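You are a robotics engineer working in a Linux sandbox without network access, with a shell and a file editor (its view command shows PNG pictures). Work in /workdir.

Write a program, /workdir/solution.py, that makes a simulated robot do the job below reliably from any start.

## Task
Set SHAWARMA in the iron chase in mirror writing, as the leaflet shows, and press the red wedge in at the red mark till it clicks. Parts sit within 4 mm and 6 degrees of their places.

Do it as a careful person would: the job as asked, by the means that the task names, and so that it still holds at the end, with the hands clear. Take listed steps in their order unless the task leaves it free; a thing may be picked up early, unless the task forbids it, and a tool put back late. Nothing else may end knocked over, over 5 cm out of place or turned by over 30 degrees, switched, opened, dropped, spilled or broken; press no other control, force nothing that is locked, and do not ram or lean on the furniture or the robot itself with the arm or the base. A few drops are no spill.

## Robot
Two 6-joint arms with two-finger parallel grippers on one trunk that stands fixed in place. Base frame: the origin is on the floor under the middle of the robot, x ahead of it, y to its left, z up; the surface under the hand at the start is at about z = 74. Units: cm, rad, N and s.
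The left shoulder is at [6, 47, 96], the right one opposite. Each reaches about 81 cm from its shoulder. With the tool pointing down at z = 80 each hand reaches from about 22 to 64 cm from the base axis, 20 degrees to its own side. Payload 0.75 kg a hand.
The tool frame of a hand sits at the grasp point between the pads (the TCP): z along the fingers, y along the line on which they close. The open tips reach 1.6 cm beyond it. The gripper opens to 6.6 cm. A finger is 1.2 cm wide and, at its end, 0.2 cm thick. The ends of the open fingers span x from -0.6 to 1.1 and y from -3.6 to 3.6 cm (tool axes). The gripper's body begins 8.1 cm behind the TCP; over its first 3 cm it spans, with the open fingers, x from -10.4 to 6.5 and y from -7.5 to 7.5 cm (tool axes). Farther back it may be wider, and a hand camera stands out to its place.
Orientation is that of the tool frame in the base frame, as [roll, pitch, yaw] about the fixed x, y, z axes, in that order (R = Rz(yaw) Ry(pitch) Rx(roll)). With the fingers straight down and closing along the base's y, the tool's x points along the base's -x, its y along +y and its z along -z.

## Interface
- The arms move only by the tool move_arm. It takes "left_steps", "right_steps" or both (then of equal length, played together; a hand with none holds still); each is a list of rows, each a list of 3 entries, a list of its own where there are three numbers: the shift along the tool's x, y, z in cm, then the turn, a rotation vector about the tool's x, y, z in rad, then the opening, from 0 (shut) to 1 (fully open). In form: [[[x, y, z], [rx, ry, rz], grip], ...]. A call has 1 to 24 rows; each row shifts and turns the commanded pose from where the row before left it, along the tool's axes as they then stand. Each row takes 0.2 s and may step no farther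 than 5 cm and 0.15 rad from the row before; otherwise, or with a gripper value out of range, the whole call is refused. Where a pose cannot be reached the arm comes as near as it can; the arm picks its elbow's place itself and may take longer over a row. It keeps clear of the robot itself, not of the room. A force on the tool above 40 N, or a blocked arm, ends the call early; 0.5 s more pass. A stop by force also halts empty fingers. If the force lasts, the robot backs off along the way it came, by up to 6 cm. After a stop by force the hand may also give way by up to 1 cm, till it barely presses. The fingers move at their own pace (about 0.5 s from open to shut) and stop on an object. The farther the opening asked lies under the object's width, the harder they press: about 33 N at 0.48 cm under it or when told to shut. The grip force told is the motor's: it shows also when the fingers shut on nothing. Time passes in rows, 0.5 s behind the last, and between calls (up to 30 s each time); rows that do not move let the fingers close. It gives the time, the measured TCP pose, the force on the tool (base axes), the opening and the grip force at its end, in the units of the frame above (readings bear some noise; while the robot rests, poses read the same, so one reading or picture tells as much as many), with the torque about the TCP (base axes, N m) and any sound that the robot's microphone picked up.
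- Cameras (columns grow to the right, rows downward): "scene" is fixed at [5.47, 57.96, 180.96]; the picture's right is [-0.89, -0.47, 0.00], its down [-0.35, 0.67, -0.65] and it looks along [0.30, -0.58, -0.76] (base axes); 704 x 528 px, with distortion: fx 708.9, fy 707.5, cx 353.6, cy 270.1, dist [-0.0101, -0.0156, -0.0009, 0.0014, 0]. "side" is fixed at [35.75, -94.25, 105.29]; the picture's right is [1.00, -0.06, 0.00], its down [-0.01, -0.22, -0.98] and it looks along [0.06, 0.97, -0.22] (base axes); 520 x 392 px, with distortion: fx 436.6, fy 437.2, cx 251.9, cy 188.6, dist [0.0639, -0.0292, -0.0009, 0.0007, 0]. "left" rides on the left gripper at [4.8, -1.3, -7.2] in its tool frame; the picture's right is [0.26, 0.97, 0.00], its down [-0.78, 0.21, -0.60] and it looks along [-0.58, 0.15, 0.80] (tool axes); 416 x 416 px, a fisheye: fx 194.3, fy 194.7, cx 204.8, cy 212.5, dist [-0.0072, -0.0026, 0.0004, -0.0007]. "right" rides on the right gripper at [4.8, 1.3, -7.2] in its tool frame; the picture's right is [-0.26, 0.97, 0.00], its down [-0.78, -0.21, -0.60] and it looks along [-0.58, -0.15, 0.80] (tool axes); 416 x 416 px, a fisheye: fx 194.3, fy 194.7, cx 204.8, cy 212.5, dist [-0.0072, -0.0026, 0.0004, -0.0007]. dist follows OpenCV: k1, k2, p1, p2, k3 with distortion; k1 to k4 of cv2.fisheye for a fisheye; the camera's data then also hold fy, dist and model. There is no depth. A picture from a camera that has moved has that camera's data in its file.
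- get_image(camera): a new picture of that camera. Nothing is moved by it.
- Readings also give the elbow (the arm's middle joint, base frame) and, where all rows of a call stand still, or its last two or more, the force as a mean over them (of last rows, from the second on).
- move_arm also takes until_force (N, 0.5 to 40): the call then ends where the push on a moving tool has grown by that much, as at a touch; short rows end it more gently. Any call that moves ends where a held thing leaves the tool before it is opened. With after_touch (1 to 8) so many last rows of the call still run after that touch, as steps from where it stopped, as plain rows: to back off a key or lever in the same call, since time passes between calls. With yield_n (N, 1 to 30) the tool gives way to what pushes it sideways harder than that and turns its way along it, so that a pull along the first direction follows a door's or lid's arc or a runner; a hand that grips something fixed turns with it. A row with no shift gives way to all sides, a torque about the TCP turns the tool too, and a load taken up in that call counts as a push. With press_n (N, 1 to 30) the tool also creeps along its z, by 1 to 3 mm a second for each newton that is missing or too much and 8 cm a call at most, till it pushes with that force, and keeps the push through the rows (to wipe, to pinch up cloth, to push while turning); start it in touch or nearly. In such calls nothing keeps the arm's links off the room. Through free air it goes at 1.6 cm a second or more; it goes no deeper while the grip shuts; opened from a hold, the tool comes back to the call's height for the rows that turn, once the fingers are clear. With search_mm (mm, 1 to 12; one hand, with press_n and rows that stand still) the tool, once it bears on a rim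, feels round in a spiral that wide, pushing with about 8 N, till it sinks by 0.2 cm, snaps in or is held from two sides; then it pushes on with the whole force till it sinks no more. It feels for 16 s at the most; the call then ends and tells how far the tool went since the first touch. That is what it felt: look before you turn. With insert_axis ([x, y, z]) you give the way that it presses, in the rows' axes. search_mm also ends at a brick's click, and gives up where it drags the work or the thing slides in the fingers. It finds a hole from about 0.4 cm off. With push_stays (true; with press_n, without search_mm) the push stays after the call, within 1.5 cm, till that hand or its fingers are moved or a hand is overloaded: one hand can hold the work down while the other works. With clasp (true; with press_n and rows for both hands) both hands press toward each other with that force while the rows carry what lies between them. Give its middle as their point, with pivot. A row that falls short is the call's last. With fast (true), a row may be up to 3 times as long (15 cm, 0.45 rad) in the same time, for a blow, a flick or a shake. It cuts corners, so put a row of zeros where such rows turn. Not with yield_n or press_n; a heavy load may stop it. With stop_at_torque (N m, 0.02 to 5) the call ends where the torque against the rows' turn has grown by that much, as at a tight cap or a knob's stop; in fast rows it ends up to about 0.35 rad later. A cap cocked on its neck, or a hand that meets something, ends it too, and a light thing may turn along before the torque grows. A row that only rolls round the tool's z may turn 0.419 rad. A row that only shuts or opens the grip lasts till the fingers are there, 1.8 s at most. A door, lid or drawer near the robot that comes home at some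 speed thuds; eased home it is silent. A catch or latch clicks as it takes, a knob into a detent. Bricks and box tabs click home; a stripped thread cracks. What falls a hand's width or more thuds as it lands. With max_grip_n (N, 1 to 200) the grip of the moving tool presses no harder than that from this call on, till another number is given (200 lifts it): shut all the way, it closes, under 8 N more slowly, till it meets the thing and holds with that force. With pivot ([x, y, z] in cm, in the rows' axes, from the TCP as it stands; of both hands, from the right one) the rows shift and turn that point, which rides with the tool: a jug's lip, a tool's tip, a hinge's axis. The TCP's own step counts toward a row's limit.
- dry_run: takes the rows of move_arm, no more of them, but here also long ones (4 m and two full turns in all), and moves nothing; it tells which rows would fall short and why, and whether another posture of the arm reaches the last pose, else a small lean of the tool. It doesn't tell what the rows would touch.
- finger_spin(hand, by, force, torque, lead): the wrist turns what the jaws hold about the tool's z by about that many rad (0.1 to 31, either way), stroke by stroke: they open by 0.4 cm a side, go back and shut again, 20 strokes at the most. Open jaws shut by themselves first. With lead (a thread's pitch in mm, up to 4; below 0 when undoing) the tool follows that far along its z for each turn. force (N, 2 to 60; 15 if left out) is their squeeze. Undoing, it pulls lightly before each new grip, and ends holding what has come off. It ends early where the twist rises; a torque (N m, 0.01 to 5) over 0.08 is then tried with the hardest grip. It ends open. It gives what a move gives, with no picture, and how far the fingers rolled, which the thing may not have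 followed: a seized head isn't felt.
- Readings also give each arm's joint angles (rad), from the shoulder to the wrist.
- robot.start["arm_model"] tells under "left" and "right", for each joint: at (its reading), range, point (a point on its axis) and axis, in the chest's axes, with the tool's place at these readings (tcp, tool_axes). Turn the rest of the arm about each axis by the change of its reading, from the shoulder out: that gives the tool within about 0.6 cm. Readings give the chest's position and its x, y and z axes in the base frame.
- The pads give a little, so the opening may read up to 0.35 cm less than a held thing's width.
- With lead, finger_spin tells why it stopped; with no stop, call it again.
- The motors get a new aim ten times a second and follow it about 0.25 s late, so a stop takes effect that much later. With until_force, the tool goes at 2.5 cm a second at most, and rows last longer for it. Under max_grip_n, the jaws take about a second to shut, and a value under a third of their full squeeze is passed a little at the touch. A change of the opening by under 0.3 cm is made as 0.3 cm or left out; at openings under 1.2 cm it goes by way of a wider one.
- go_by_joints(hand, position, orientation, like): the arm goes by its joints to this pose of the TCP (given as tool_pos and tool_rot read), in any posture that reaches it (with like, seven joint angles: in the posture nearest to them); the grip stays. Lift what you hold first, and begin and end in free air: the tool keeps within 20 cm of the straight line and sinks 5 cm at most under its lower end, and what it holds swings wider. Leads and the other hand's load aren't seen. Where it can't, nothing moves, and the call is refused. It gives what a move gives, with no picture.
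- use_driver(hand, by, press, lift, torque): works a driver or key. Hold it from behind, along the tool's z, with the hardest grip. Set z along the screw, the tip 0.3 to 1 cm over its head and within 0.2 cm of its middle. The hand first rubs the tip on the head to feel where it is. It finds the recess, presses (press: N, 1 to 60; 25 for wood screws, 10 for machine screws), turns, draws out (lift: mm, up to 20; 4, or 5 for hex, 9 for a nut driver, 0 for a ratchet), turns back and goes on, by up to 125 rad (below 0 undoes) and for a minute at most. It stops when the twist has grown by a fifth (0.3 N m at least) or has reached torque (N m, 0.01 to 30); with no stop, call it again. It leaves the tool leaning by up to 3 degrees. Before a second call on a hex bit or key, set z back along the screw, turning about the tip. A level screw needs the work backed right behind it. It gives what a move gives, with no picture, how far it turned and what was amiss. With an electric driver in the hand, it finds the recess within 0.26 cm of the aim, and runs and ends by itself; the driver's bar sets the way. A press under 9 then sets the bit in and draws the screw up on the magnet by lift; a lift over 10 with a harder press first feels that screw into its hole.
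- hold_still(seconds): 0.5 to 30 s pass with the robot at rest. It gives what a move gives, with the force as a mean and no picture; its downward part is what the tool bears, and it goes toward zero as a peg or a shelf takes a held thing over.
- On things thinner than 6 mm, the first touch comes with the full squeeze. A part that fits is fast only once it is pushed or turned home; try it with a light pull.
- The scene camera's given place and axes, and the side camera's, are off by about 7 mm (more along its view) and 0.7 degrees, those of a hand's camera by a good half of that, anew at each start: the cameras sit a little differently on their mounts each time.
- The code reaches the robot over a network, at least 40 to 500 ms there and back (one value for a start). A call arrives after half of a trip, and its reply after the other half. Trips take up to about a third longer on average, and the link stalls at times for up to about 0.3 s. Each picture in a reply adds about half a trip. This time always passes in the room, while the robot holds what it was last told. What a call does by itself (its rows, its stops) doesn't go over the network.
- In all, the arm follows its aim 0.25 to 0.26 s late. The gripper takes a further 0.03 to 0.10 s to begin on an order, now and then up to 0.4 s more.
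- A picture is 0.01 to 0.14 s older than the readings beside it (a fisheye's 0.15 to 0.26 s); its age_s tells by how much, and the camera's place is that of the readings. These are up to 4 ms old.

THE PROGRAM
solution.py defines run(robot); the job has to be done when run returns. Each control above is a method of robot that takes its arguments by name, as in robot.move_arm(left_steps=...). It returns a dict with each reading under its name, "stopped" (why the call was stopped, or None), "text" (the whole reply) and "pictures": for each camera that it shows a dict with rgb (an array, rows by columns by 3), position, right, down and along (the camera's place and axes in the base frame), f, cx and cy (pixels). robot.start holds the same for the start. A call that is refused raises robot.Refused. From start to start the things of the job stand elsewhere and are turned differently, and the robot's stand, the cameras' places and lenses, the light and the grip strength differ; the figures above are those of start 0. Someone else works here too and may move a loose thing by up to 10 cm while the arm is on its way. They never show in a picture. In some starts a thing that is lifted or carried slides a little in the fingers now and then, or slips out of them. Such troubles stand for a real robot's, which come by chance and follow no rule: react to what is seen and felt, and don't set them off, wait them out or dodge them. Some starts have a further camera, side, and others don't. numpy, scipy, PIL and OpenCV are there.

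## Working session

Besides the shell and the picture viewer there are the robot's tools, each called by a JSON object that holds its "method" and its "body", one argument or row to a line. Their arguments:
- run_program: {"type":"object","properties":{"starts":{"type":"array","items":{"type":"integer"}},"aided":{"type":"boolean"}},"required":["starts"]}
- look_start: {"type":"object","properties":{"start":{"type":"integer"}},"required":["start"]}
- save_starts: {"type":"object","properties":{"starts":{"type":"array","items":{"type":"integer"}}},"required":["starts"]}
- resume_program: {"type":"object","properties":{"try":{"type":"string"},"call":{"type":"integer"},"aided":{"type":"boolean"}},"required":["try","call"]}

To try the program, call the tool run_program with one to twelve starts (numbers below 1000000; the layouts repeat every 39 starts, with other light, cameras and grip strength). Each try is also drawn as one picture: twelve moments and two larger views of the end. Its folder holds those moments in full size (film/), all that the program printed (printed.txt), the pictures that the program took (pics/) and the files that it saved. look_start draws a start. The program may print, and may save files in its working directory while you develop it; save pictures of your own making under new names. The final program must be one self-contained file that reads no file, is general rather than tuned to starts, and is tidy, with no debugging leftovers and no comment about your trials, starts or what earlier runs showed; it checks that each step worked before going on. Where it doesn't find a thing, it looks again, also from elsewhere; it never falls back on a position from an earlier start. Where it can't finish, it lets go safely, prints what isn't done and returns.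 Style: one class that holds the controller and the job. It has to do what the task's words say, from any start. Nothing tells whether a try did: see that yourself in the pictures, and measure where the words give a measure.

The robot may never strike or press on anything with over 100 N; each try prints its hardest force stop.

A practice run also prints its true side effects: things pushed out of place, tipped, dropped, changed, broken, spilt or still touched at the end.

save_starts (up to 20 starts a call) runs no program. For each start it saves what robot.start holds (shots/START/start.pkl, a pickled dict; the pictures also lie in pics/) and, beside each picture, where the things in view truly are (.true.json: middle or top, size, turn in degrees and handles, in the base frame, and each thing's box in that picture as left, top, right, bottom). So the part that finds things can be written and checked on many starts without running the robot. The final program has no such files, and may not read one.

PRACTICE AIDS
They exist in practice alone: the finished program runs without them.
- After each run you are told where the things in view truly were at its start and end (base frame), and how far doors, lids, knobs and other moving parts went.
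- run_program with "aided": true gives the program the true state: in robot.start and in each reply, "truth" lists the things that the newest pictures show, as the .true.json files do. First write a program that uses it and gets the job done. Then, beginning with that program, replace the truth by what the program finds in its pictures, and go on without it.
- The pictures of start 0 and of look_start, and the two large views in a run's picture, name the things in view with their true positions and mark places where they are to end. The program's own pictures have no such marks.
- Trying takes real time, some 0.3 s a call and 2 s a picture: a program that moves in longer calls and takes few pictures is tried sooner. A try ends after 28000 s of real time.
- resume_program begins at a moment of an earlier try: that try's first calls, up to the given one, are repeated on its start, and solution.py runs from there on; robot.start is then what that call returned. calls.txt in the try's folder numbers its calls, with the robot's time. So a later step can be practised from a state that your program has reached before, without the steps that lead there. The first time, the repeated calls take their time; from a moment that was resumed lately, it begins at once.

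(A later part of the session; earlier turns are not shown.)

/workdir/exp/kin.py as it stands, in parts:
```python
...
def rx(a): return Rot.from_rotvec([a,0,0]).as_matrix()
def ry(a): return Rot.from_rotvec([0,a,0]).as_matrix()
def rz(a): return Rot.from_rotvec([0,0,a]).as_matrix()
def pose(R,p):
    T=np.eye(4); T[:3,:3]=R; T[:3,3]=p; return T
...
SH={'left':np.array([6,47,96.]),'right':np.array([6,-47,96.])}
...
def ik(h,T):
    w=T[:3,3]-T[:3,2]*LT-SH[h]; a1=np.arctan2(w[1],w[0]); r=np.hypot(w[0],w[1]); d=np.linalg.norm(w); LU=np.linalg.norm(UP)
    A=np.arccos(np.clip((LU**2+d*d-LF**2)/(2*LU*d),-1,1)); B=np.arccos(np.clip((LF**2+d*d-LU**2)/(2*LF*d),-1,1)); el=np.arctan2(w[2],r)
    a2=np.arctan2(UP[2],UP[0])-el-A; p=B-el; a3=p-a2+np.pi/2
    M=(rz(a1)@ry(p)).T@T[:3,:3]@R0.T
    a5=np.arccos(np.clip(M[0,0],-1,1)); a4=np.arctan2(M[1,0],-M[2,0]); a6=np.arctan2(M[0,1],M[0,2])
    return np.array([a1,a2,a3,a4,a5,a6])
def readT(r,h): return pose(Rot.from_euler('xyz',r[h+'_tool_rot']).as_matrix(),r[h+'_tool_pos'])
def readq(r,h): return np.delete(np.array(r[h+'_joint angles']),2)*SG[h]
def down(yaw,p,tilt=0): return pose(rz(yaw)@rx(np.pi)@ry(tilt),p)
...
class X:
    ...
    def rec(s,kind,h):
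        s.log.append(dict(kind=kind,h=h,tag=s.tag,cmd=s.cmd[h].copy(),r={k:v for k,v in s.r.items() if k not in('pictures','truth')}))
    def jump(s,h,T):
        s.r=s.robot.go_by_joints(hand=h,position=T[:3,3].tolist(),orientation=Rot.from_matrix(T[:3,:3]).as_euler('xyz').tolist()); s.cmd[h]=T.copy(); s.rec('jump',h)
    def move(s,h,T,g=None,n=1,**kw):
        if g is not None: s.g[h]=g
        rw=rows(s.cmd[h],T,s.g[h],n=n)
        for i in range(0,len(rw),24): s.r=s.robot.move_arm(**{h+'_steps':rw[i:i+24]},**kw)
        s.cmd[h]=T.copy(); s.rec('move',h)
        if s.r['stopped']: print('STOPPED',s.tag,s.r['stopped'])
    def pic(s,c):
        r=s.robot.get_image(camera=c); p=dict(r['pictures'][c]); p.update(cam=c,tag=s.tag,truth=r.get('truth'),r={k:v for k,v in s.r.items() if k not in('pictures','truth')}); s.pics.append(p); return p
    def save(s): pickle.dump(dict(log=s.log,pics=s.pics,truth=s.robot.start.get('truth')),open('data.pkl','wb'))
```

```bash
cd /workdir; cat > exp/a2.py <<'E'
exec(open('exp/kin.py').read())
for s in (9,12,3):
    d=pickle.load(open(f'runs/005_start{s}/data.pkl','rb'))
    print('START',s)
    L=[l for l in d['log'] if l['h']=='right']
    q0=ik('right',L[0]['cmd']); print('q0',q0)
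    for j in range(6):
        M=[l for l in L if l['tag']==f'j{j}']
        if s==9: print('j',j,'cmd',' '.join('%4.0f'%(1000*(ik('right',l['cmd'])-q0)[j]) for l in M))
        print('j',j,'got',' '.join('%4.0f'%(1000*(ik('right',readT(l['r'],'right'))-q0)[j]) for l in M))
    if s!=3:
      for l in L:
        if l['tag'] in('jumpz','movez'): print(l['tag'],l['cmd'][2,3],l['r']['right_tool_pos'],np.round(1000*(ik('right',readT(l['r'],'right'))-ik('right',l['cmd']))),l['r']['right_ft_force'],np.round(1000*(ik('right',readT(l['r'],'right'))-readq(l['r'],'right'))))
E
python3 exp/a2.py
```

```text
START 9
q0 [ 0.812  0.73   1.056  0.     1.356 -0.759]
j 0 cmd    4    8   12    8    4    0   -4   -8  -12  -16  -20  -24  -28  -32  -28  -24  -20  -16  -12   -8   -4    0
j 0 got   -0    5    9    9    8    3   -0   -3   -8  -13  -17  -23  -26  -29  -29  -29  -24  -21  -15  -10   -5   -3
j 1 cmd   12   24   36   24   12   -0  -12  -24  -36  -48  -60  -72  -84  -96  -84  -72  -60  -48  -36  -24  -12   -0
j 1 got   16   33   40   41   42   40   31   25   13    3  -14  -26  -37  -45  -45  -45  -45  -45  -33  -22  -11   -1
j 2 cmd    6   12   18   12    6    0   -6  -12  -18  -24  -30  -36  -42  -48  -42  -36  -30  -24  -18  -12   -6    0
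j 2 got    9   12   16    9   10    9   -7   -4  -16  -19  -29  -28  -37  -40  -29  -30  -21  -22  -14    5    7    6
j 3 cmd    6   12   18   12    6    0   -6  -12  -18  -24  -30  -36  -42  -48  -42  -36  -30  -24  -18  -12   -6    0
j 3 got    1    6   13   13    6    6   -2   -9  -16  -23  -23  -30  -38  -46  -46  -37  -38  -30  -22  -14  -14   -7
j 4 cmd    6   12   18   12    6   -0   -6  -12  -18  -24  -30  -36  -42  -48  -42  -36  -30  -24  -18  -12   -6   -0
j 4 got    7    7   12   14   11    9   -2   -8  -17  -18  -31  -36  -36  -47  -45  -44  -38  -33  -26  -20  -14  -13
j 5 cmd    6   12   18   12    6    0   -6  -12  -18  -24  -30  -36  -42  -48  -42  -36  -30  -24  -18  -12   -6    0
j 5 got    4    5   11   10    9   -1   -7   -7  -16  -24  -25  -34  -41  -48  -47  -45  -33  -32  -27  -23  -17  -12
jumpz 88.0 [42.77, -8.33, 86.71] [-1. 17. 13.  0. -5. -6.] [-1.3, -1.9, -0.7] [ 0.  0.  0.  0. -0.  1.]
jumpz 89.0 [42.68, -8.4, 87.05] [ -1.  25.  20.   1. -11.  -6.] [-5.2, -5.7, -3.3] [ 0. -0. -0.  1. -3.  1.]
jumpz 90.0 [42.71, -8.39, 87.76] [ -1.  32.  18.  -0. -10.  -6.] [-4.4, -4.1, -4.3] [ 1. -1.  0. -0. -1.  1.]
jumpz 91.0 [42.68, -8.43, 88.37] [-1. 39. 18.  1. -8. -7.] [-2.3, -1.9, -5.9] [ 0. -0. -0.  1. -1.  0.]
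jumpz 92.0 [42.7, -8.4, 89.1] [ -1.  44.  19.   0. -10.  -6.] [-0.7, -0.4, -5.7] [ 1.  1.  0.  0. -1.  1.]
jumpz 93.0 [42.74, -8.37, 89.99] [-1. 46. 18.  0. -9. -5.] [0.5, -0.2, -5.7] [0. 0. 1. 0. 0. 2.]
jumpz 92.0 [42.85, -8.24, 89.66] [-2. 42.  3.  1. -1. -6.] [12.2, 13.8, 0.4] [ 0. -0.  1.  1. -1.  1.]
jumpz 91.0 [42.83, -8.25, 88.94] [-1. 36.  4.  0. -1. -7.] [11.5, 12.5, 1.0] [ 1. -0. -0.  0. -0.  0.]
jumpz 90.0 [42.87, -8.21, 88.44] [-1. 28.  2.  1.  0. -7.] [8.3, 8.7, 1.8] [ 0. -2.  2.  1. -2. -0.]
jumpz 89.0 [42.9, -8.18, 87.89] [-1. 20.  1.  0.  1. -6.] [6.0, 7.8, 2.5] [ 1. -2.  1.  0. -2.  1.]
jumpz 88.0 [42.92, -8.17, 87.25] [-1. 13.  2.  1.  1. -6.] [4.4, 3.7, 3.3] [ 0. -1. -1.  1.  1.  1.]
jumpz 88.0 [42.92, -8.17, 87.22] [-1. 13.  3.  0. -1. -6.] [3.7, 2.5, 2.3] [ 1. -1. -0.  0. -1.  1.]
jumpz 87.8 [42.9, -8.18, 87.05] [-1. 12.  4.  0. -1. -6.] [4.7, 4.7, 3.2] [ 1. -0. -2.  0.  1.  1.]
jumpz 87.6 [42.93, -8.15, 87.0] [-1. 10.  2.  1.  1. -7.] [3.4, 3.5, 2.4] [ 0.  0. -2.  1.  0. -0.]
movez 88.0 [42.9, -8.18, 86.97] [ -1.  13.  11.   1. -10.  -8.] [-5.0, -5.2, -0.2] [ 0. -0.  1.  1. -2. -1.]
movez 93.0 [42.69, -8.4, 90.01] [ -1.  42.  24.   1. -13.  -7.] [0.5, -0.1, -6.3] [0. 0. 0. 1. 0. 0.]
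movez 93.0 [42.71, -8.36, 90.19] [-2. 43. 18.  2. -7. -6.] [1.6, -0.1, -6.0] [ 0.  0. -1.  2. -0.  1.]
movez 93.0 [42.72, -8.35, 90.24] [-1. 42. 18.  1. -8. -6.] [-0.3, 1.2, -5.4] [ 1. -1.  1.  1. -1.  1.]
movez 93.0 [42.74, -8.37, 90.3] [-2. 41. 17.  1. -6. -7.] [0.6, 1.6, -5.5] [ 0.  1. -0.  1.  1.  0.]
movez 88.0 [42.84, -8.24, 87.35] [-2.  8.  8.  2.  0. -6.] [3.5, 3.6, 3.0] [-0. -0.  1.  0. -0. -1.]
movez 88.0 [42.82, -8.23, 87.28] [-1.  8. 10.  2. -2. -6.] [4.0, 3.4, 3.8] [ 0.  0.  0.  0. -0. -1.]
movez 88.0 [42.81, -8.24, 87.26] [-1.  8. 11.  2. -3. -6.] [3.2, 3.6, 2.8] [-2. -0.  2.  0. -1. -1.]
movez 88.0 [42.8, -8.24, 87.25] [-1.  7. 12.  2. -4. -5.] [-0.1, -0.9, 2.2] [-1. -0.  3.  0. -2. -1.]
START 12
q0 [ 0.812  0.73   1.056  0.     1.356 -0.759]
j 0 got    0    2    8    8    6    3   -1   -3   -9  -13  -14  -19  -24  -30  -31  -29  -22  -17  -14  -10   -7   -5
j 1 got   13   25   39   41   41   41   30   22   11    1  -15  -27  -41  -48  -47  -48  -48  -39  -34  -20   -8    7
j 2 got   10   12   19   16   14   11    6   -6  -12  -15  -17  -22  -31  -35  -38  -26  -23  -20  -15  -16   -4   -4
j 3 got    0    8   13   12   10    2   -4  -12  -12  -20  -27  -35  -35  -42  -42  -42  -33  -28  -22  -16   -8   -8
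j 4 got    5    5   15   15   11    5    4   -8  -14  -19  -22  -32  -36  -50  -52  -44  -37  -29  -27  -16  -15   -3
j 5 got    4    6   14   15   10    1   -6   -8  -16  -21  -30  -37  -37  -45  -45  -41  -36  -31  -28  -21  -14   -7
jumpz 88.0 [42.83, -8.3, 86.86] [-1. 16.  9. -1. -2. -7.] [-6.1, -5.5, -1.4] [-2. -0.  2.  1. -3.  0.]
jumpz 89.0 [42.72, -8.37, 87.23] [-1. 26. 14.  1. -5. -7.] [-9.4, -9.3, -4.9] [-2. -2.  0.  1. -1. -0.]
jumpz 90.0 [42.69, -8.38, 87.8] [-1. 34. 13. -0. -4. -6.] [-6.4, -6.9, -4.1] [-1. -1.  1. -0. -1.  1.]
jumpz 91.0 [42.65, -8.42, 88.36] [-0. 40. 17. -1. -6. -4.] [-4.1, -4.0, -6.3] [-1. -2.  1. -1. -1.  2.]
jumpz 92.0 [42.67, -8.41, 89.03] [-1. 45. 18.  0. -8. -6.] [-1.1, 0.1, -5.8] [-1. -2.  0.  0. -1.  1.]
jumpz 93.0 [42.66, -8.4, 89.97] [-1. 46. 19.  1. -6. -5.] [-2.3, -2.3, -6.0] [-1.  0.  2.  1. -0.  2.]
jumpz 92.0 [42.89, -8.19, 89.92] [-1. 40. -3.  1.  4. -7.] [12.4, 14.6, 1.8] [-2. -2.  2.  1. -1. -0.]
jumpz 91.0 [42.86, -8.2, 89.18] [-1. 35. -2.  1.  4. -7.] [12.2, 13.0, 0.7] [-1.  0. -1.  1.  1.  0.]
jumpz 90.0 [42.88, -8.19, 88.55] [-1. 27. -1.  0.  3. -7.] [10.3, 11.1, 2.9] [-1. -1.  1.  0. -2.  0.]
jumpz 89.0 [42.94, -8.14, 88.05] [-1. 21. -5.  1.  6. -6.] [7.1, 6.5, 2.6] [ 0.  0. -1.  1. -0.  1.]
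jumpz 88.0 [42.99, -8.11, 87.54] [-2. 11. -4.  1.  5. -6.] [4.0, 4.9, 3.9] [ 0. -1.  1.  1. -0.  0.]
jumpz 88.0 [42.98, -8.11, 87.5] [-1. 11. -2.  1.  4. -6.] [4.1, 4.4, 4.4] [ 0. -1.  1.  1. -2.  1.]
jumpz 87.8 [43.0, -8.1, 87.41] [-2.  9. -4.  1.  5. -6.] [3.3, 3.9, 5.2] [ 0. -0. -1.  1.  1.  0.]
jumpz 87.6 [42.97, -8.11, 87.19] [-1.  8. -1.  1.  3. -6.] [3.2, 4.4, 5.7] [ 0.  1. -0.  1.  2.  1.]
movez 88.0 [42.92, -8.18, 87.18] [-1. 12.  6.  1. -3. -6.] [-3.9, -4.6, 0.0] [ 0.  1.  0.  1. -1.  1.]
movez 93.0 [42.66, -8.42, 89.76] [ -1.  46.  26.   0. -14.  -6.] [-2.1, -2.7, -7.2] [-1.  0. -0.  0.  0.  1.]
movez 93.0 [42.69, -8.38, 89.95] [-1. 46. 20.  2. -9. -6.] [-3.3, -4.2, -5.8] [-2. -0. -1.  2. -0.  0.]
movez 93.0 [42.71, -8.37, 90.0] [-1. 45. 19.  0. -9. -6.] [-2.7, -2.8, -6.1] [ 1. -1.  0.  0. -0.  1.]
movez 93.0 [42.7, -8.36, 90.06] [ -1.  44.  20.   1. -10.  -6.] [-1.5, -2.1, -5.6] [ 1. -1.  1.  1. -1.  1.]
movez 88.0 [42.99, -8.12, 87.57] [-2.  9. -2.  1.  4. -6.] [3.0, 4.7, 4.3] [-0. -0.  1.  1. -1.  1.]
movez 88.0 [43.02, -8.14, 87.5] [-2. 10. -1.  1.  1. -6.] [3.2, 3.3, 4.3] [-1.  0.  1.  1. -1.  1.]
movez 88.0 [43.01, -8.15, 87.47] [-3. 10. -0.  1.  1. -7.] [2.0, 2.8, 4.5] [-1. -2.  1.  1. -1.  0.]
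movez 88.0 [42.99, -8.14, 87.43] [-2. 11. -1. -0.  2. -5.] [2.2, 3.1, 3.5] [ 0. -0. -2. -0.  0.  2.]
START 3
q0 [ 0.812  0.73   1.056  0.     1.356 -0.759]
j 0 got    3    5    9    9   10    3   -1   -5  -11  -16  -17  -23  -25  -30  -30  -28  -25  -19  -15  -12   -8   -5
j 1 got   19   30   41   42   43   42   34   33   15    5  -11  -16  -34  -47  -47  -48  -48  -47  -38  -29  -13    6
j 2 got   11   14   20   19   11   12    4   -5   -6  -14  -29  -32  -33  -32  -22  -16  -15  -15   -7   -4   -2    1
j 3 got    0    8   17   18   12    2    0  -15  -15  -24  -25  -33  -35  -45  -45  -40  -35  -30  -23  -19  -11   -6
j 4 got    4    6   10   12   10    8    1   -2   -4  -21  -21  -28  -39  -37  -41  -42  -32  -30  -21  -16  -12   -7
j 5 got    2    9   15   15   10    3   -2   -7  -10  -16  -29  -29  -36  -43  -43  -39  -39  -24  -22  -17  -15   -2
```

```bash
cd /workdir; cat > exp/e3.py <<'E'
def lean(h,p,yaw,extra=0):
    p=np.array(p,float); d=p-SH[h]; az=np.arctan2(d[1],d[0])
    for t in np.arange(extra,1.2,.05):
        R=rz(az)@ry(-t)@rz(-az)@rz(yaw)@rx(np.pi)
        if np.linalg.norm(p-R[:,2]*LT-SH[h])<57.5: break
    return pose(R,p)
def run(robot):
    x=X(robot); rng=np.random.default_rng(int(robot.start['left_tool_pos'][1]*100)%1000)
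    th=robot.start['truth']; ch=[t for t in th if t['name']=='iron chase'][0]['centre']
    park={'left':down(np.pi,[32,52,102]),'right':down(np.pi,[32,-52,102])}
    for h in SH: x.move(h,park[h])
    x.tag='scene'; x.pic('scene')
    def go(h,T):
        q=ik(h,T)
        if abs(q[5])>2.9 or q[4]>2.1: return False
        try: x.jump(h,T)
        except robot.Refused as e: print('refused',x.tag,e); return False
        x.r=robot.hold_still(seconds=.5); x.rec('hold',h); x.pic(h); return True
    for h,sg in (('right',-1),('left',1)):
        x.tag='fingers'; go(h,lean(h,[ch[0]-10,ch[1]+sg*20,88],np.pi))
        for g in (.8,.6,.4,.2,0,1):
            x.move(h,x.cmd[h],g=g,n=4); x.pic(h)
        x.tag='survey'
        for px,py in ((-10,28),(5,28),(5,10),(-10,10)):
            go(h,lean(h,[max(ch[0]+px,30),ch[1]+sg*py,93],np.pi))
        x.tag='chase'
        for i in range(10):
            go(h,lean(h,[ch[0]+rng.uniform(-2,2),ch[1]+sg*rng.uniform(0,13),rng.uniform(83,88)],(1 if i<5 else -1)*np.pi/2+rng.uniform(-.3,.3),rng.uniform(0,.4)))
        x.tag='up'; T=x.cmd[h].copy(); T[2,3]=92; go(h,T)
        for t in th:
            if ('block' in t['name'] or 'wedge' in t['name']) and t['centre'][1]*sg>0:
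                x.tag=t['name']; c=np.array(t['centre'])
                for k in range(3):
                    yaw=np.pi+rng.uniform(-1.5,1.5)
                    if c[0]>50: yaw=-sg*np.pi/2*(1 if k else -1)+rng.uniform(-.3,.3)
                    p=c+[rng.uniform(-1,1),rng.uniform(-1,1),(11,8,6.5)[k]]; p[0]=min(max(p[0],25),55)
                    go(h,lean(h,p,yaw,rng.uniform(0,.3)))
        x.tag='up'; T=x.cmd[h].copy(); T[2,3]=95; T[0,3]-=3*(T[0,3]>40); go(h,T)
        x.jump(h,park[h])
    x.tag='body'
    x.jump('left',pose(rx(np.pi/2+.3)@rz(np.pi/2),[36,17,100]))
    for yaw in np.arange(-.8,3.3,np.pi/4):
        try: x.jump('right',down(np.pi+yaw,[36,-10,90])); x.r=robot.hold_still(seconds=.5); x.pic('left'); x.pic('right'); x.pic('side');x.pic('scene')
        except robot.Refused as e: print(e)
    x.save()
E
cat exp/kin.py exp/e3.py > solution.py
```

```text
(no output)
```

{"method": "run_program", "body": {
  "starts": [9,27,37,38,0,34],
  "aided": true
}}

```text
start 9: the program ran to its end; ended at 261 s after 258 calls; force stops 0; side effects: none; picture: runs/006_start9/film.png
truly, at the start (base frame, cm): letter s block middle [49.5, 0.0, 76.3], turned -174.0 degrees; letter h block middle [20.2, 5.2, 76.3], turned 153.0 degrees; letter a block middle [47.6, -18.0, 76.3], turned -14.0 degrees; letter w block middle [30.2, 15.0, 76.3], turned 80.0 degrees; letter a block middle [20.8, 23.9, 76.3], turned -14.0 degrees; letter r block middle [31.4, -31.7, 76.3], turned -29.0 degrees; letter m block middle [22.8, -20.2, 76.3], turned 73.0 degrees; letter a block middle [21.2, 14.3, 76.3], turned 108.0 degrees; red wedge middle [44.4, -25.7, 77.1], turned -109.0 degrees; iron chase middle [38.5, -3.0, 76.3], turned -90.0 degrees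; type kit board middle [35.5, -3.0, 74.6], turned -90.0 degrees; letter e block middle [25.5, -3.0, 76.3], turned -85.0 degrees; letter n block middle [43.0, 23.0, 76.3], turned -97.0 degrees; type leaflet middle [72.5, -12.6, 87.3], turned -90.0 degrees
truly, at the end (base frame, cm): letter s block middle [49.5, 0.0, 76.3], turned -174.0 degrees; letter h block middle [20.2, 5.2, 76.3], turned 153.0 degrees; letter a block middle [49.0, -24.1, 76.3], turned -20.0 degrees; letter w block middle [30.2, 15.0, 76.3], turned 80.0 degrees; letter a block middle [20.8, 23.9, 76.3], turned -14.0 degrees; letter r block middle [31.4, -31.7, 76.3], turned -29.0 degrees; letter m block middle [22.8, -20.2, 76.3], turned 73.0 degrees; letter a block middle [21.2, 14.3, 76.3], turned 108.0 degrees; red wedge middle [44.4, -25.7, 77.1], turned -109.0 degrees; iron chase middle [38.5, -3.0, 76.3], turned -90.0 degrees; type kit board middle [35.5, -3.0, 74.6], turned -90.0 degrees; letter e block middle [25.5, -3.0, 76.3], turned -85.0 degrees; letter n block middle [43.0, 23.0, 76.3], turned -97.0 degrees; type leaflet middle [72.5, -12.6, 87.3], turned -90.0 degrees
truly, parts that move: order carton right wall turns from 90 (shut) to 0 (open) degrees: 2 at the start, 2 to 2 on the way, 2 at the end; order carton right bottom flap turns from 90 (shut) to 0 (open) degrees: -0 at the start, -0 to -0 on the way, -0 at the end; order carton right top flap turns from 90 (shut) to 0 (open) degrees: -0 at the start, -0 to -0 on the way, -0 at the end

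start 27: the program ran to its end; ended at 253 s after 267 calls; force stops 0; side effects: none; picture: runs/006_start27/film.png
truly, at the start (base frame, cm): letter s block middle [29.7, 35.9, 75.0], turned -34.0 degrees; letter h block middle [55.1, -20.1, 76.3], turned 162.0 degrees; letter a block middle [51.7, 7.5, 76.3], turned -163.0 degrees; letter w block middle [35.8, 18.4, 76.3], turned 54.0 degrees; letter a block middle [28.8, 15.5, 76.3], turned 46.0 degrees; letter r block middle [40.4, -32.7, 75.1], turned 25.0 degrees; letter m block middle [52.0, -12.8, 76.3], turned -80.0 degrees; letter a block middle [39.5, 32.6, 76.3], turned 71.0 degrees; red wedge middle [52.0, -27.5, 77.1], turned 38.0 degrees; letter e block middle [30.5, 2.0, 76.3], turned -85.0 degrees; iron chase middle [43.5, 2.0, 76.3], turned -90.0 degrees; type kit board middle [40.5, 2.0, 74.6], turned -90.0 degrees; letter n block middle [48.0, 28.0, 76.3], turned -97.0 degrees
truly, at the end (base frame, cm): letter s block middle [29.7, 35.9, 75.0], turned -34.0 degrees; letter h block middle [55.1, -20.1, 76.3], turned 162.0 degrees; letter a block middle [51.7, 7.5, 76.3], turned -163.0 degrees; letter w block middle [35.8, 18.4, 76.3], turned 54.0 degrees; letter a block middle [28.8, 15.5, 76.3], turned 46.0 degrees; letter r block middle [40.4, -32.7, 75.1], turned 25.0 degrees; letter m block middle [53.7, -7.0, 76.3], turned -82.0 degrees; letter a block middle [39.5, 32.6, 76.3], turned 71.0 degrees; red wedge middle [52.0, -27.5, 77.1], turned 38.0 degrees; letter e block middle [30.5, 2.0, 76.3], turned -85.0 degrees; iron chase middle [43.5, 2.0, 76.3], turned -90.0 degrees; type kit board middle [40.5, 2.0, 74.6], turned -90.0 degrees; letter n block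 middle [48.0, 28.0, 76.3], turned -97.0 degrees; type leaflet middle [75.8, 2.1, 87.3], turned -94.0 degrees

start 37: the program ran to its end; ended at 310 s after 267 calls; force stops 0; side effects: none; picture: runs/006_start37/film.png
truly, at the start (base frame, cm): letter s block middle [37.7, 30.3, 75.0], turned -12.0 degrees; letter h block middle [31.6, -27.8, 76.3], turned -87.0 degrees; letter a block middle [55.6, -8.7, 76.3], turned 156.0 degrees; letter w block middle [33.1, 22.8, 76.3], turned 20.0 degrees; letter a block middle [32.3, 3.1, 76.3], turned 37.0 degrees; letter r block middle [46.1, -23.5, 76.3], turned -64.0 degrees; letter m block middle [39.6, 6.5, 76.3], turned 138.0 degrees; letter a block middle [46.6, 27.0, 76.3], turned -80.0 degrees; red wedge middle [56.8, -37.2, 74.8], turned -97.0 degrees; letter e block middle [35.5, -3.0, 76.3], turned -85.0 degrees; iron chase middle [48.5, -3.0, 76.3], turned -90.0 degrees; type kit board middle [45.5, -3.0, 74.6], turned -90.0 degrees; letter n block middle [53.0, 23.0, 76.3], turned -97.0 degrees
truly, at the end (base frame, cm): letter s block middle [37.7, 30.3, 75.0], turned -12.0 degrees; letter h block middle [31.6, -27.8, 76.3], turned -87.0 degrees; letter a block middle [55.6, -8.7, 76.3], turned 156.0 degrees; letter w block middle [33.1, 22.8, 76.3], turned 20.0 degrees; letter a block middle [32.3, 3.1, 76.3], turned 37.0 degrees; letter r block middle [46.1, -23.5, 76.3], turned -64.0 degrees; letter m block middle [39.6, 6.5, 76.3], turned 138.0 degrees; letter a block middle [46.6, 27.0, 76.3], turned -80.0 degrees; red wedge middle [56.8, -37.2, 74.8], turned -97.0 degrees; letter e block middle [35.5, -3.0, 76.3], turned -85.0 degrees; type kit board middle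 [45.5, -3.0, 74.6], turned -90.0 degrees; iron chase middle [48.5, -3.0, 76.3], turned -90.0 degrees; letter n block middle [53.0, 23.0, 76.3], turned -97.0 degrees
truly, parts that move: order carton right bottom flap turns from 90 (shut) to 0 (open) degrees: -0 at the start, -0 to -0 on the way, -0 at the end; order carton right wall turns from 90 (shut) to 0 (open) degrees: 2 at the start, 2 to 2 on the way, 2 at the end

start 38: the program ran to its end; ended at 234 s after 267 calls; force stops 0; side effects: none; picture: runs/006_start38/film.png
truly, at the start (base frame, cm): letter s block middle [27.3, 18.9, 76.3], turned -155.0 degrees; letter h block middle [24.2, -18.2, 76.3], turned -161.0 degrees; letter a block middle [42.1, -32.7, 76.3], turned -31.0 degrees; letter w block middle [32.3, 9.8, 76.3], turned 113.0 degrees; letter a block middle [43.9, 25.9, 75.3], turned -131.0 degrees; letter r block middle [52.9, -41.4, 75.8], turned -11.0 degrees; letter m block middle [36.1, -27.9, 76.3], turned 71.0 degrees; letter a block middle [55.7, 16.3, 76.3], turned 160.0 degrees; red wedge middle [52.0, -12.9, 77.1], turned 32.0 degrees; letter n block middle [48.0, 18.0, 76.3], turned -97.0 degrees; iron chase middle [43.5, -8.0, 76.3], turned -90.0 degrees; type kit board middle [40.5, -8.0, 74.6], turned -90.0 degrees; letter e block middle [30.5, -8.0, 76.3], turned -85.0 degrees; type leaflet middle [75.2, -7.9, 87.3], turned -95.0 degrees
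truly, at the end (base frame, cm): letter s block middle [27.3, 18.9, 76.3], turned -155.0 degrees; letter h block middle [24.2, -18.2, 76.3], turned -161.0 degrees; letter a block middle [42.1, -32.7, 76.3], turned -31.0 degrees; letter w block middle [32.3, 9.8, 76.3], turned 113.0 degrees; letter a block middle [43.9, 25.9, 75.3], turned -131.0 degrees; letter r block middle [52.9, -41.4, 75.8], turned -11.0 degrees; letter m block middle [36.1, -27.9, 76.3], turned 71.0 degrees; letter a block middle [55.7, 16.3, 76.3], turned 160.0 degrees; red wedge middle [52.0, -12.9, 77.1], turned 32.0 degrees; letter e block middle [30.5, -8.0, 76.3], turned -85.0 degrees; iron chase middle [43.5, -8.0, 76.3], turned -90.0 degrees; type kit board middle [40.5, -8.0, 74.6], turned -90.0 degrees; letter n block middle [48.0, 18.0, 76.3], turned -97.0 degrees; type leaflet middle [75.2, -7.9, 87.3], turned -95.0 degrees; blue tape gun middle [39.9, 52.9, 76.9], turned 10.0 degrees
truly, parts that move: order carton right bottom flap turns from 90 (shut) to 0 (open) degrees: -0 at the start, -0 to -0 on the way, -0 at the end; order carton right wall turns from 90 (shut) to 0 (open) degrees: 2 at the start, 2 to 2 on the way, 2 at the end; order carton back bottom flap turns from 90 (shut) to 0 (open) degrees: 0 at the start, 0 to 0 on the way, 0 at the end; order carton right top flap turns from 90 (shut) to 0 (open) degrees: -0 at the start, -0 to -0 on the way, -0 at the end

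start 0: the program ran to its end; ended at 249 s after 267 calls; force stops 0; side effects: none; picture: runs/006_start0/film.png
truly, at the start (base frame, cm): letter s block middle [41.9, 17.4, 76.3], turned -65.0 degrees; letter h block middle [35.2, -21.3, 76.3], turned 10.0 degrees; letter a block middle [59.6, -40.7, 75.8], turned -12.0 degrees; letter w block middle [62.8, -12.5, 76.3], turned 0.0 degrees; letter a block middle [39.9, -2.6, 76.3], turned -97.0 degrees; letter r block middle [50.5, -41.1, 75.1], turned -126.0 degrees; letter m block middle [36.0, -31.5, 76.3], turned 55.0 degrees; letter a block middle [46.3, 5.9, 76.3], turned -34.0 degrees; red wedge middle [55.4, -34.7, 77.1], turned 142.0 degrees; letter e block middle [40.5, -8.0, 76.3], turned -85.0 degrees; type kit board middle [50.5, -8.0, 74.6], turned -90.0 degrees; iron chase middle [53.5, -8.0, 76.3], turned -90.0 degrees; letter n block middle [58.0, 18.0, 76.3], turned -97.0 degrees
truly, at the end (base frame, cm): letter s block middle [41.9, 17.4, 76.3], turned -65.0 degrees; letter h block middle [35.2, -21.3, 76.3], turned 10.0 degrees; letter a block middle [59.6, -40.7, 75.8], turned -12.0 degrees; letter w block middle [62.8, -12.5, 76.3], turned 0.0 degrees; letter a block middle [39.9, -2.6, 76.3], turned -97.0 degrees; letter r block middle [50.5, -41.1, 75.1], turned -126.0 degrees; letter m block middle [36.0, -31.5, 76.3], turned 55.0 degrees; letter a block middle [46.3, 5.9, 76.3], turned -34.0 degrees; red wedge middle [55.4, -34.7, 77.1], turned 142.0 degrees; letter e block middle [40.5, -8.0, 76.3], turned -85.0 degrees; type kit board middle [50.5, -8.0, 74.6], turned -90.0 degrees; iron chase middle [53.5, -8.0, 76.3], turned -90.0 degrees; letter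 n block middle [58.0, 18.0, 76.3], turned -97.0 degrees
truly, parts that move: order carton right bottom flap turns from 90 (shut) to 0 (open) degrees: -0 at the start, -0 to -0 on the way, -0 at the end; order carton back bottom flap turns from 90 (shut) to 0 (open) degrees: 0 at the start, 0 to 0 on the way, 0 at the end; order carton right wall turns from 90 (shut) to 0 (open) degrees: 2 at the start, 2 to 2 on the way, 2 at the end; order carton back wall turns from 90 (shut) to 0 (open) degrees: 178 at the start, 178 to 178 on the way, 178 at the end

start 34: the program ran to its end; ended at 297 s after 267 calls; force stops 0; side effects: none; picture: runs/006_start34/film.png
truly, at the start (base frame, cm): letter s block middle [52.5, 8.9, 76.3], turned -96.0 degrees; letter h block middle [39.6, -29.3, 76.3], turned 44.0 degrees; letter a block middle [27.2, -25.6, 76.3], turned -100.0 degrees; letter w block middle [43.6, 24.7, 75.8], turned -9.0 degrees; letter a block middle [54.9, -0.5, 76.3], turned -73.0 degrees; letter r block middle [35.9, -11.4, 76.3], turned -94.0 degrees; letter m block middle [35.7, -4.7, 76.3], turned 179.0 degrees; letter a block middle [34.9, 6.8, 76.3], turned 56.0 degrees; red wedge middle [61.5, -11.2, 75.2], turned 2.0 degrees; letter e block middle [30.5, -8.0, 76.3], turned -85.0 degrees; letter n block middle [48.0, 18.0, 76.3], turned -97.0 degrees; iron chase middle [43.5, -8.0, 76.3], turned -90.0 degrees; type kit board middle [40.5, -8.0, 74.6], turned -90.0 degrees; type leaflet middle [72.3, 0.8, 87.3], turned -88.0 degrees
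truly, at the end (base frame, cm): letter s block middle [52.5, 8.9, 76.3], turned -96.0 degrees; letter h block middle [39.6, -29.3, 76.3], turned 44.0 degrees; letter a block middle [27.2, -25.6, 76.3], turned -100.0 degrees; letter w block middle [43.6, 24.7, 75.8], turned -9.0 degrees; letter a block middle [54.9, -0.5, 76.3], turned -73.0 degrees; letter r block middle [35.9, -11.4, 76.3], turned -94.0 degrees; letter m block middle [35.7, -4.7, 76.3], turned 179.0 degrees; letter a block middle [34.9, 6.8, 76.3], turned 56.0 degrees; red wedge middle [61.5, -11.2, 75.2], turned 2.0 degrees; letter e block middle [30.5, -8.0, 76.3], turned -85.0 degrees; iron chase middle [43.5, -8.0, 76.3], turned -90.0 degrees; type kit board middle [40.5, -8.0, 74.6], turned -90.0 degrees; letter n block middle [48.0, 18.0, 76.3], turned -97.0 degrees; type leaflet middle [72.3, 0.8, 87.3], turned -88.0 degrees; blue tape gun middle [39.9, 52.9, 76.9], turned 10.0 degrees
truly, parts that move: order carton right bottom flap turns from 90 (shut) to 0 (open) degrees: -0 at the start, -0 to -0 on the way, -0 at the end; order carton right wall turns from 90 (shut) to 0 (open) degrees: 2 at the start, 2 to 2 on the way, 2 at the end; order carton back bottom flap turns from 90 (shut) to 0 (open) degrees: 0 at the start, 0 to 0 on the way, 0 at the end; order carton right top flap turns from 90 (shut) to 0 (open) degrees: -0 at the start, -0 to -0 on the way, -0 at the end; order carton back wall turns from 90 (shut) to 0 (open) degrees: 178 at the start, 178 to 178 on the way, 178 at the end
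```

```bash
cd /workdir; ls runs; du -sh runs; df -h . | tail -1
```

```text
003_start37
004_start9
005_start12
005_start3
005_start9
006_start0
006_start27
006_start34
006_start37
006_start38
006_start9
561M	runs
/dev/vda        252G  2.1G   80G   3% /
```

```bash
cd /workdir; cat > exp/vw.py <<'E'
import cv2,numpy as np
def sheet(ims,cols,fn,scale=1.):
    H=max(i.shape[0] for i in ims); W=max(i.shape[1] for i in ims)
    out=[]
    for i in ims:
        if i.ndim==2: i=np.dstack([i]*3)
        o=np.zeros((H,W,3),np.uint8); o[:i.shape[0],:i.shape[1]]=np.clip(i,0,255); out.append(o)
    while len(out)%cols: out.append(out[0]*0)
    im=np.vstack([np.hstack(out[i:i+cols]) for i in range(0,len(out),cols)])
    if scale!=1: im=cv2.resize(im,None,fx=scale,fy=scale,interpolation=cv2.INTER_CUBIC if scale>1 else cv2.INTER_AREA)
    cv2.imwrite('/workdir/v/'+fn+'.png',im[...,::-1])
E
python3 -c "
exec(open('exp/kin.py').read()); exec(open('exp/vw.py').read())
d=pickle.load(open('runs/006_start9/data.pkl','rb'))
P=[p for p in d['pics'] if p['tag']=='body']
sheet([p['rgb'] for p in P if p['cam']=='left']+[p['rgb'][:,50:466] for p in P if p['cam']=='side'],4,'a')
ims=[]
for s in (9,27,37,38,0,34):
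    d=pickle.load(open(f'runs/006_start{s}/data.pkl','rb'))
    P=[p for p in d['pics'] if 'block' in p['tag'] or 'wedge' in p['tag']]
    ims+=[p['rgb'][90:240,130:280] for p in P[2::3]]
sheet(ims,11,'b')
"
```

```text
(no output)
```

View /workdir/v/a.png

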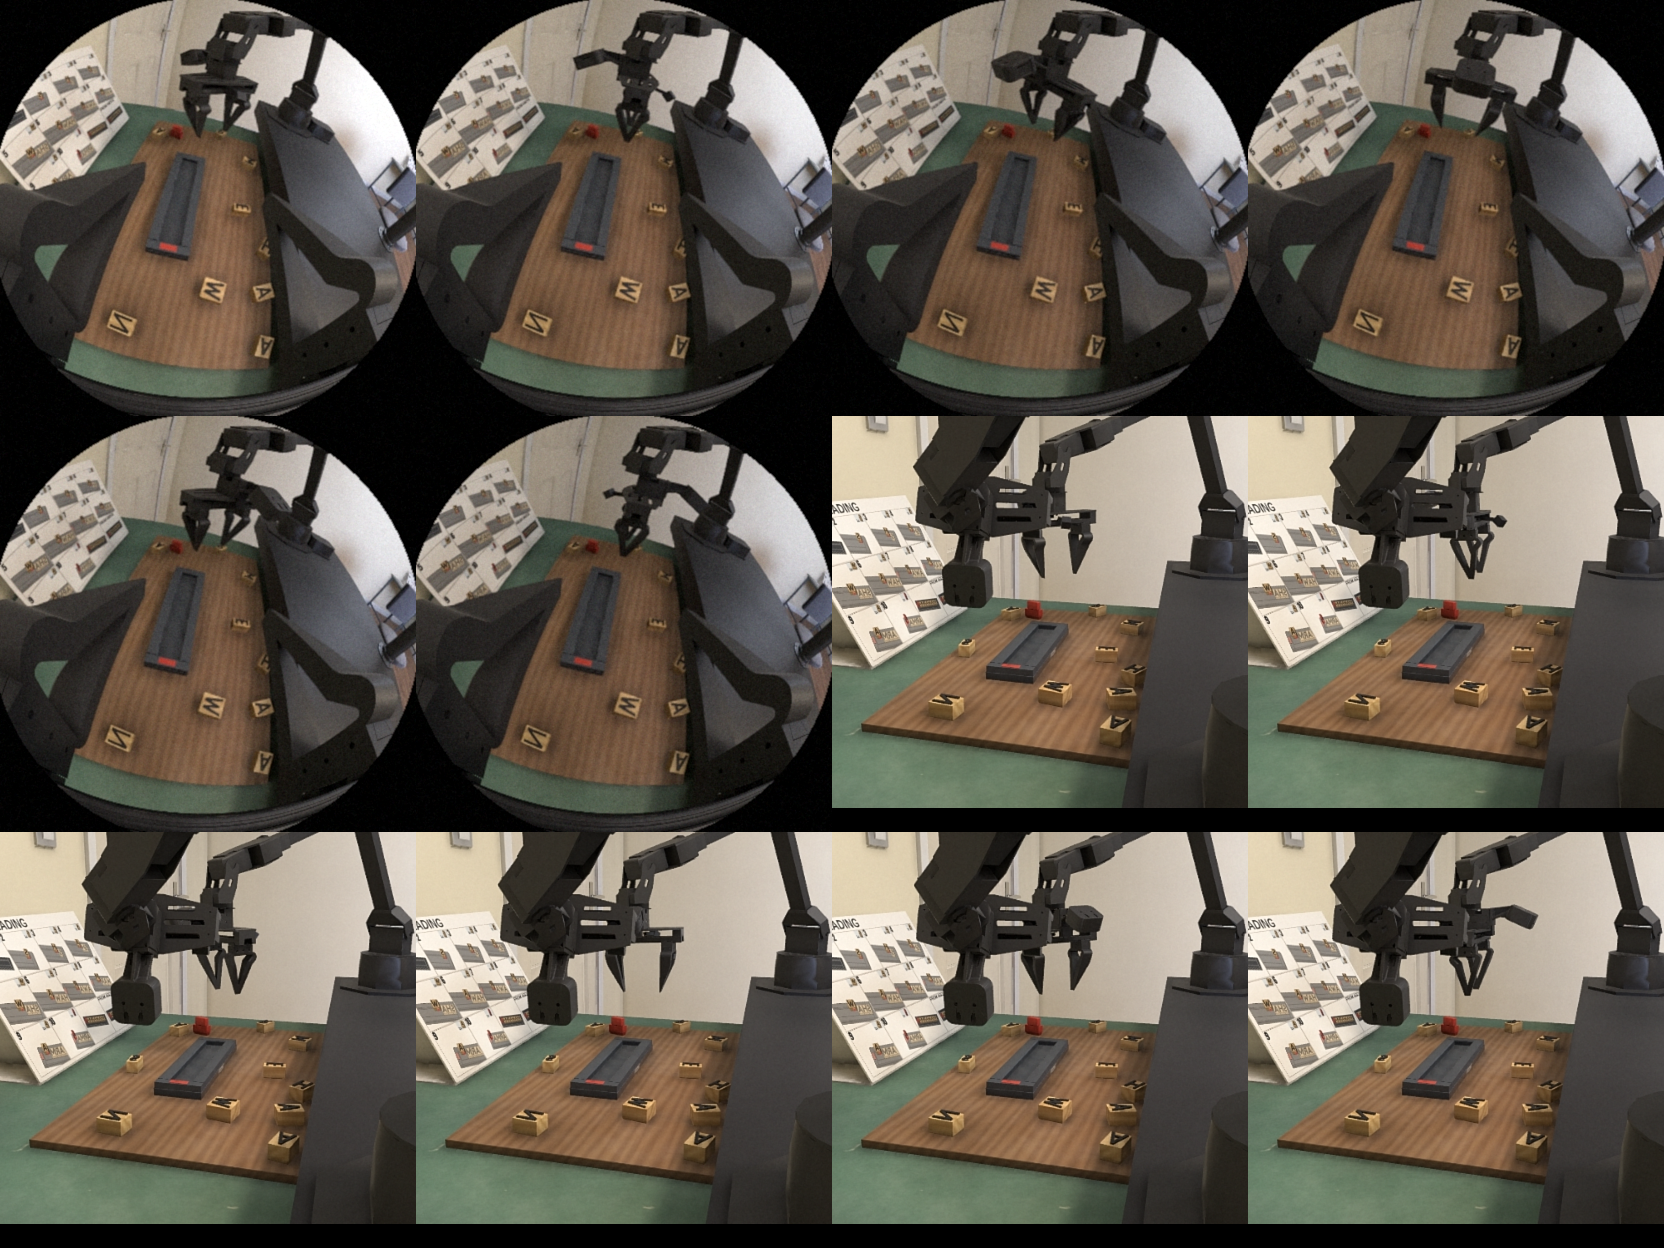

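View /workdir/v/b.png

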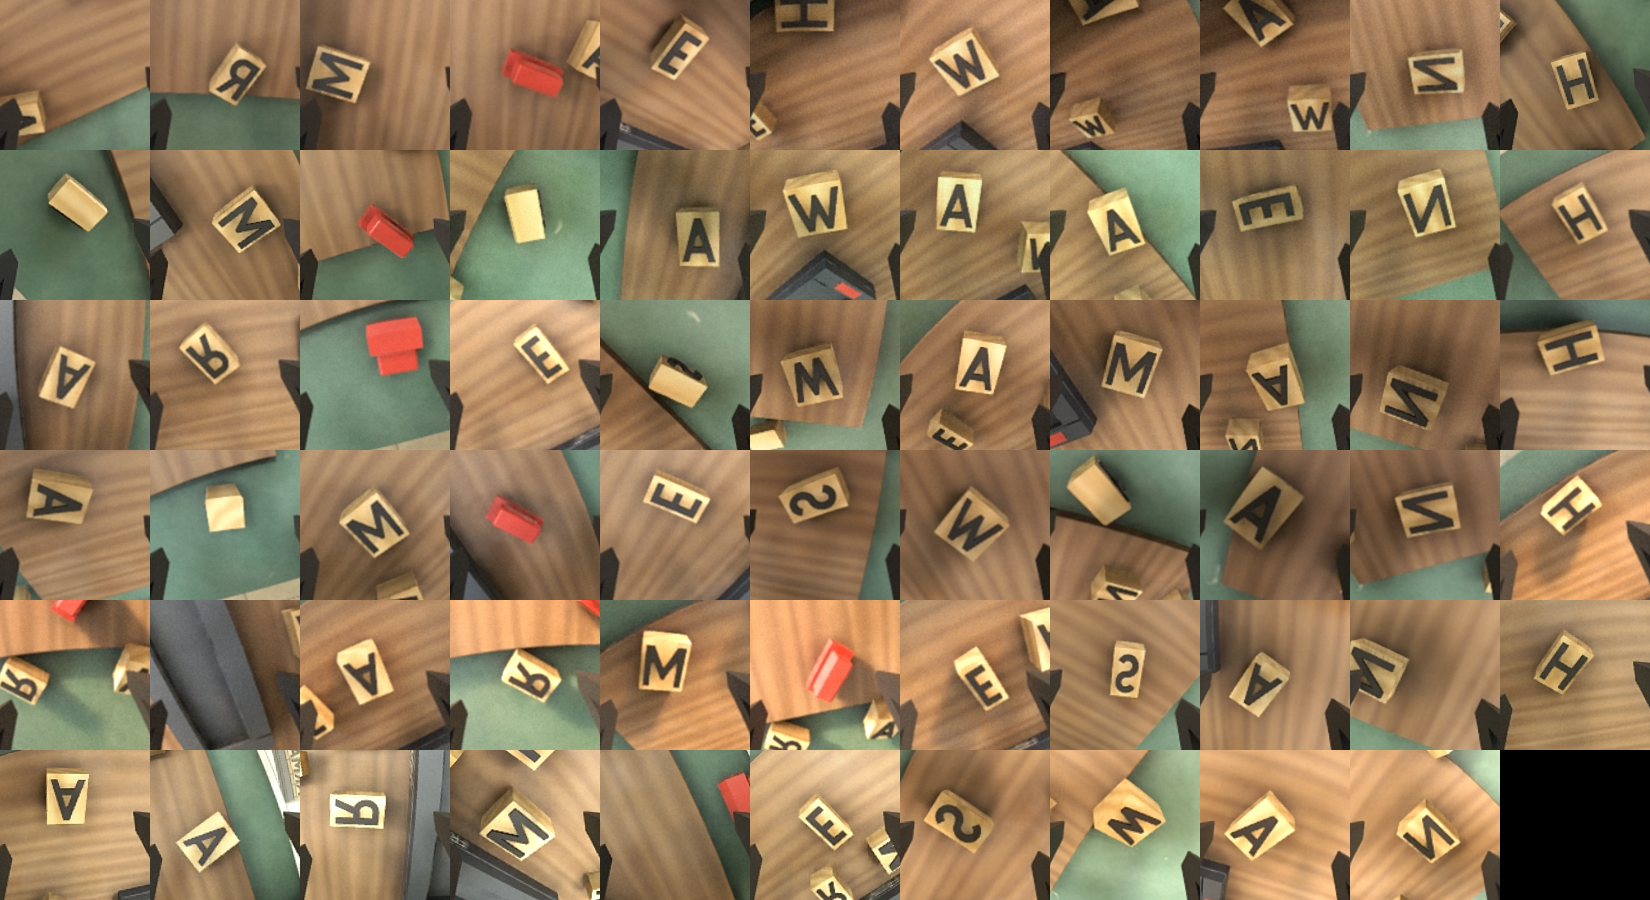

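```bash
cd /workdir; python3 -c "
exec(open('exp/kin.py').read()); exec(open('exp/vw.py').read())
d=pickle.load(open('runs/006_start37/data.pkl','rb'))
P=[p for p in d['pics'] if p['tag']=='fingers' and p['cam']=='right']
print([p['r']['right_opening'] for p in P])
g=lambda i:(255*(i/255.)**.55).astype(np.uint8)
ims=[cv2.resize(g(P[i]['rgb'][120:]),None,fx=2,fy=2,interpolation=cv2.INTER_CUBIC) for i in (0,2,3,5)]
for h in ('left','right'):
    m=np.mean([cv2.imread(f'shots/{s}/pics/000_{h}.png')[...,::-1] for s in range(40)],0)
    ims.append(cv2.resize(g(m[120:]),None,fx=2,fy=2,interpolation=cv2.INTER_CUBIC))
sheet(ims,2,'a')
"
```

```text
[6.6, 5.31, 3.99, 2.61, 1.29, 0.0, 6.57]
```

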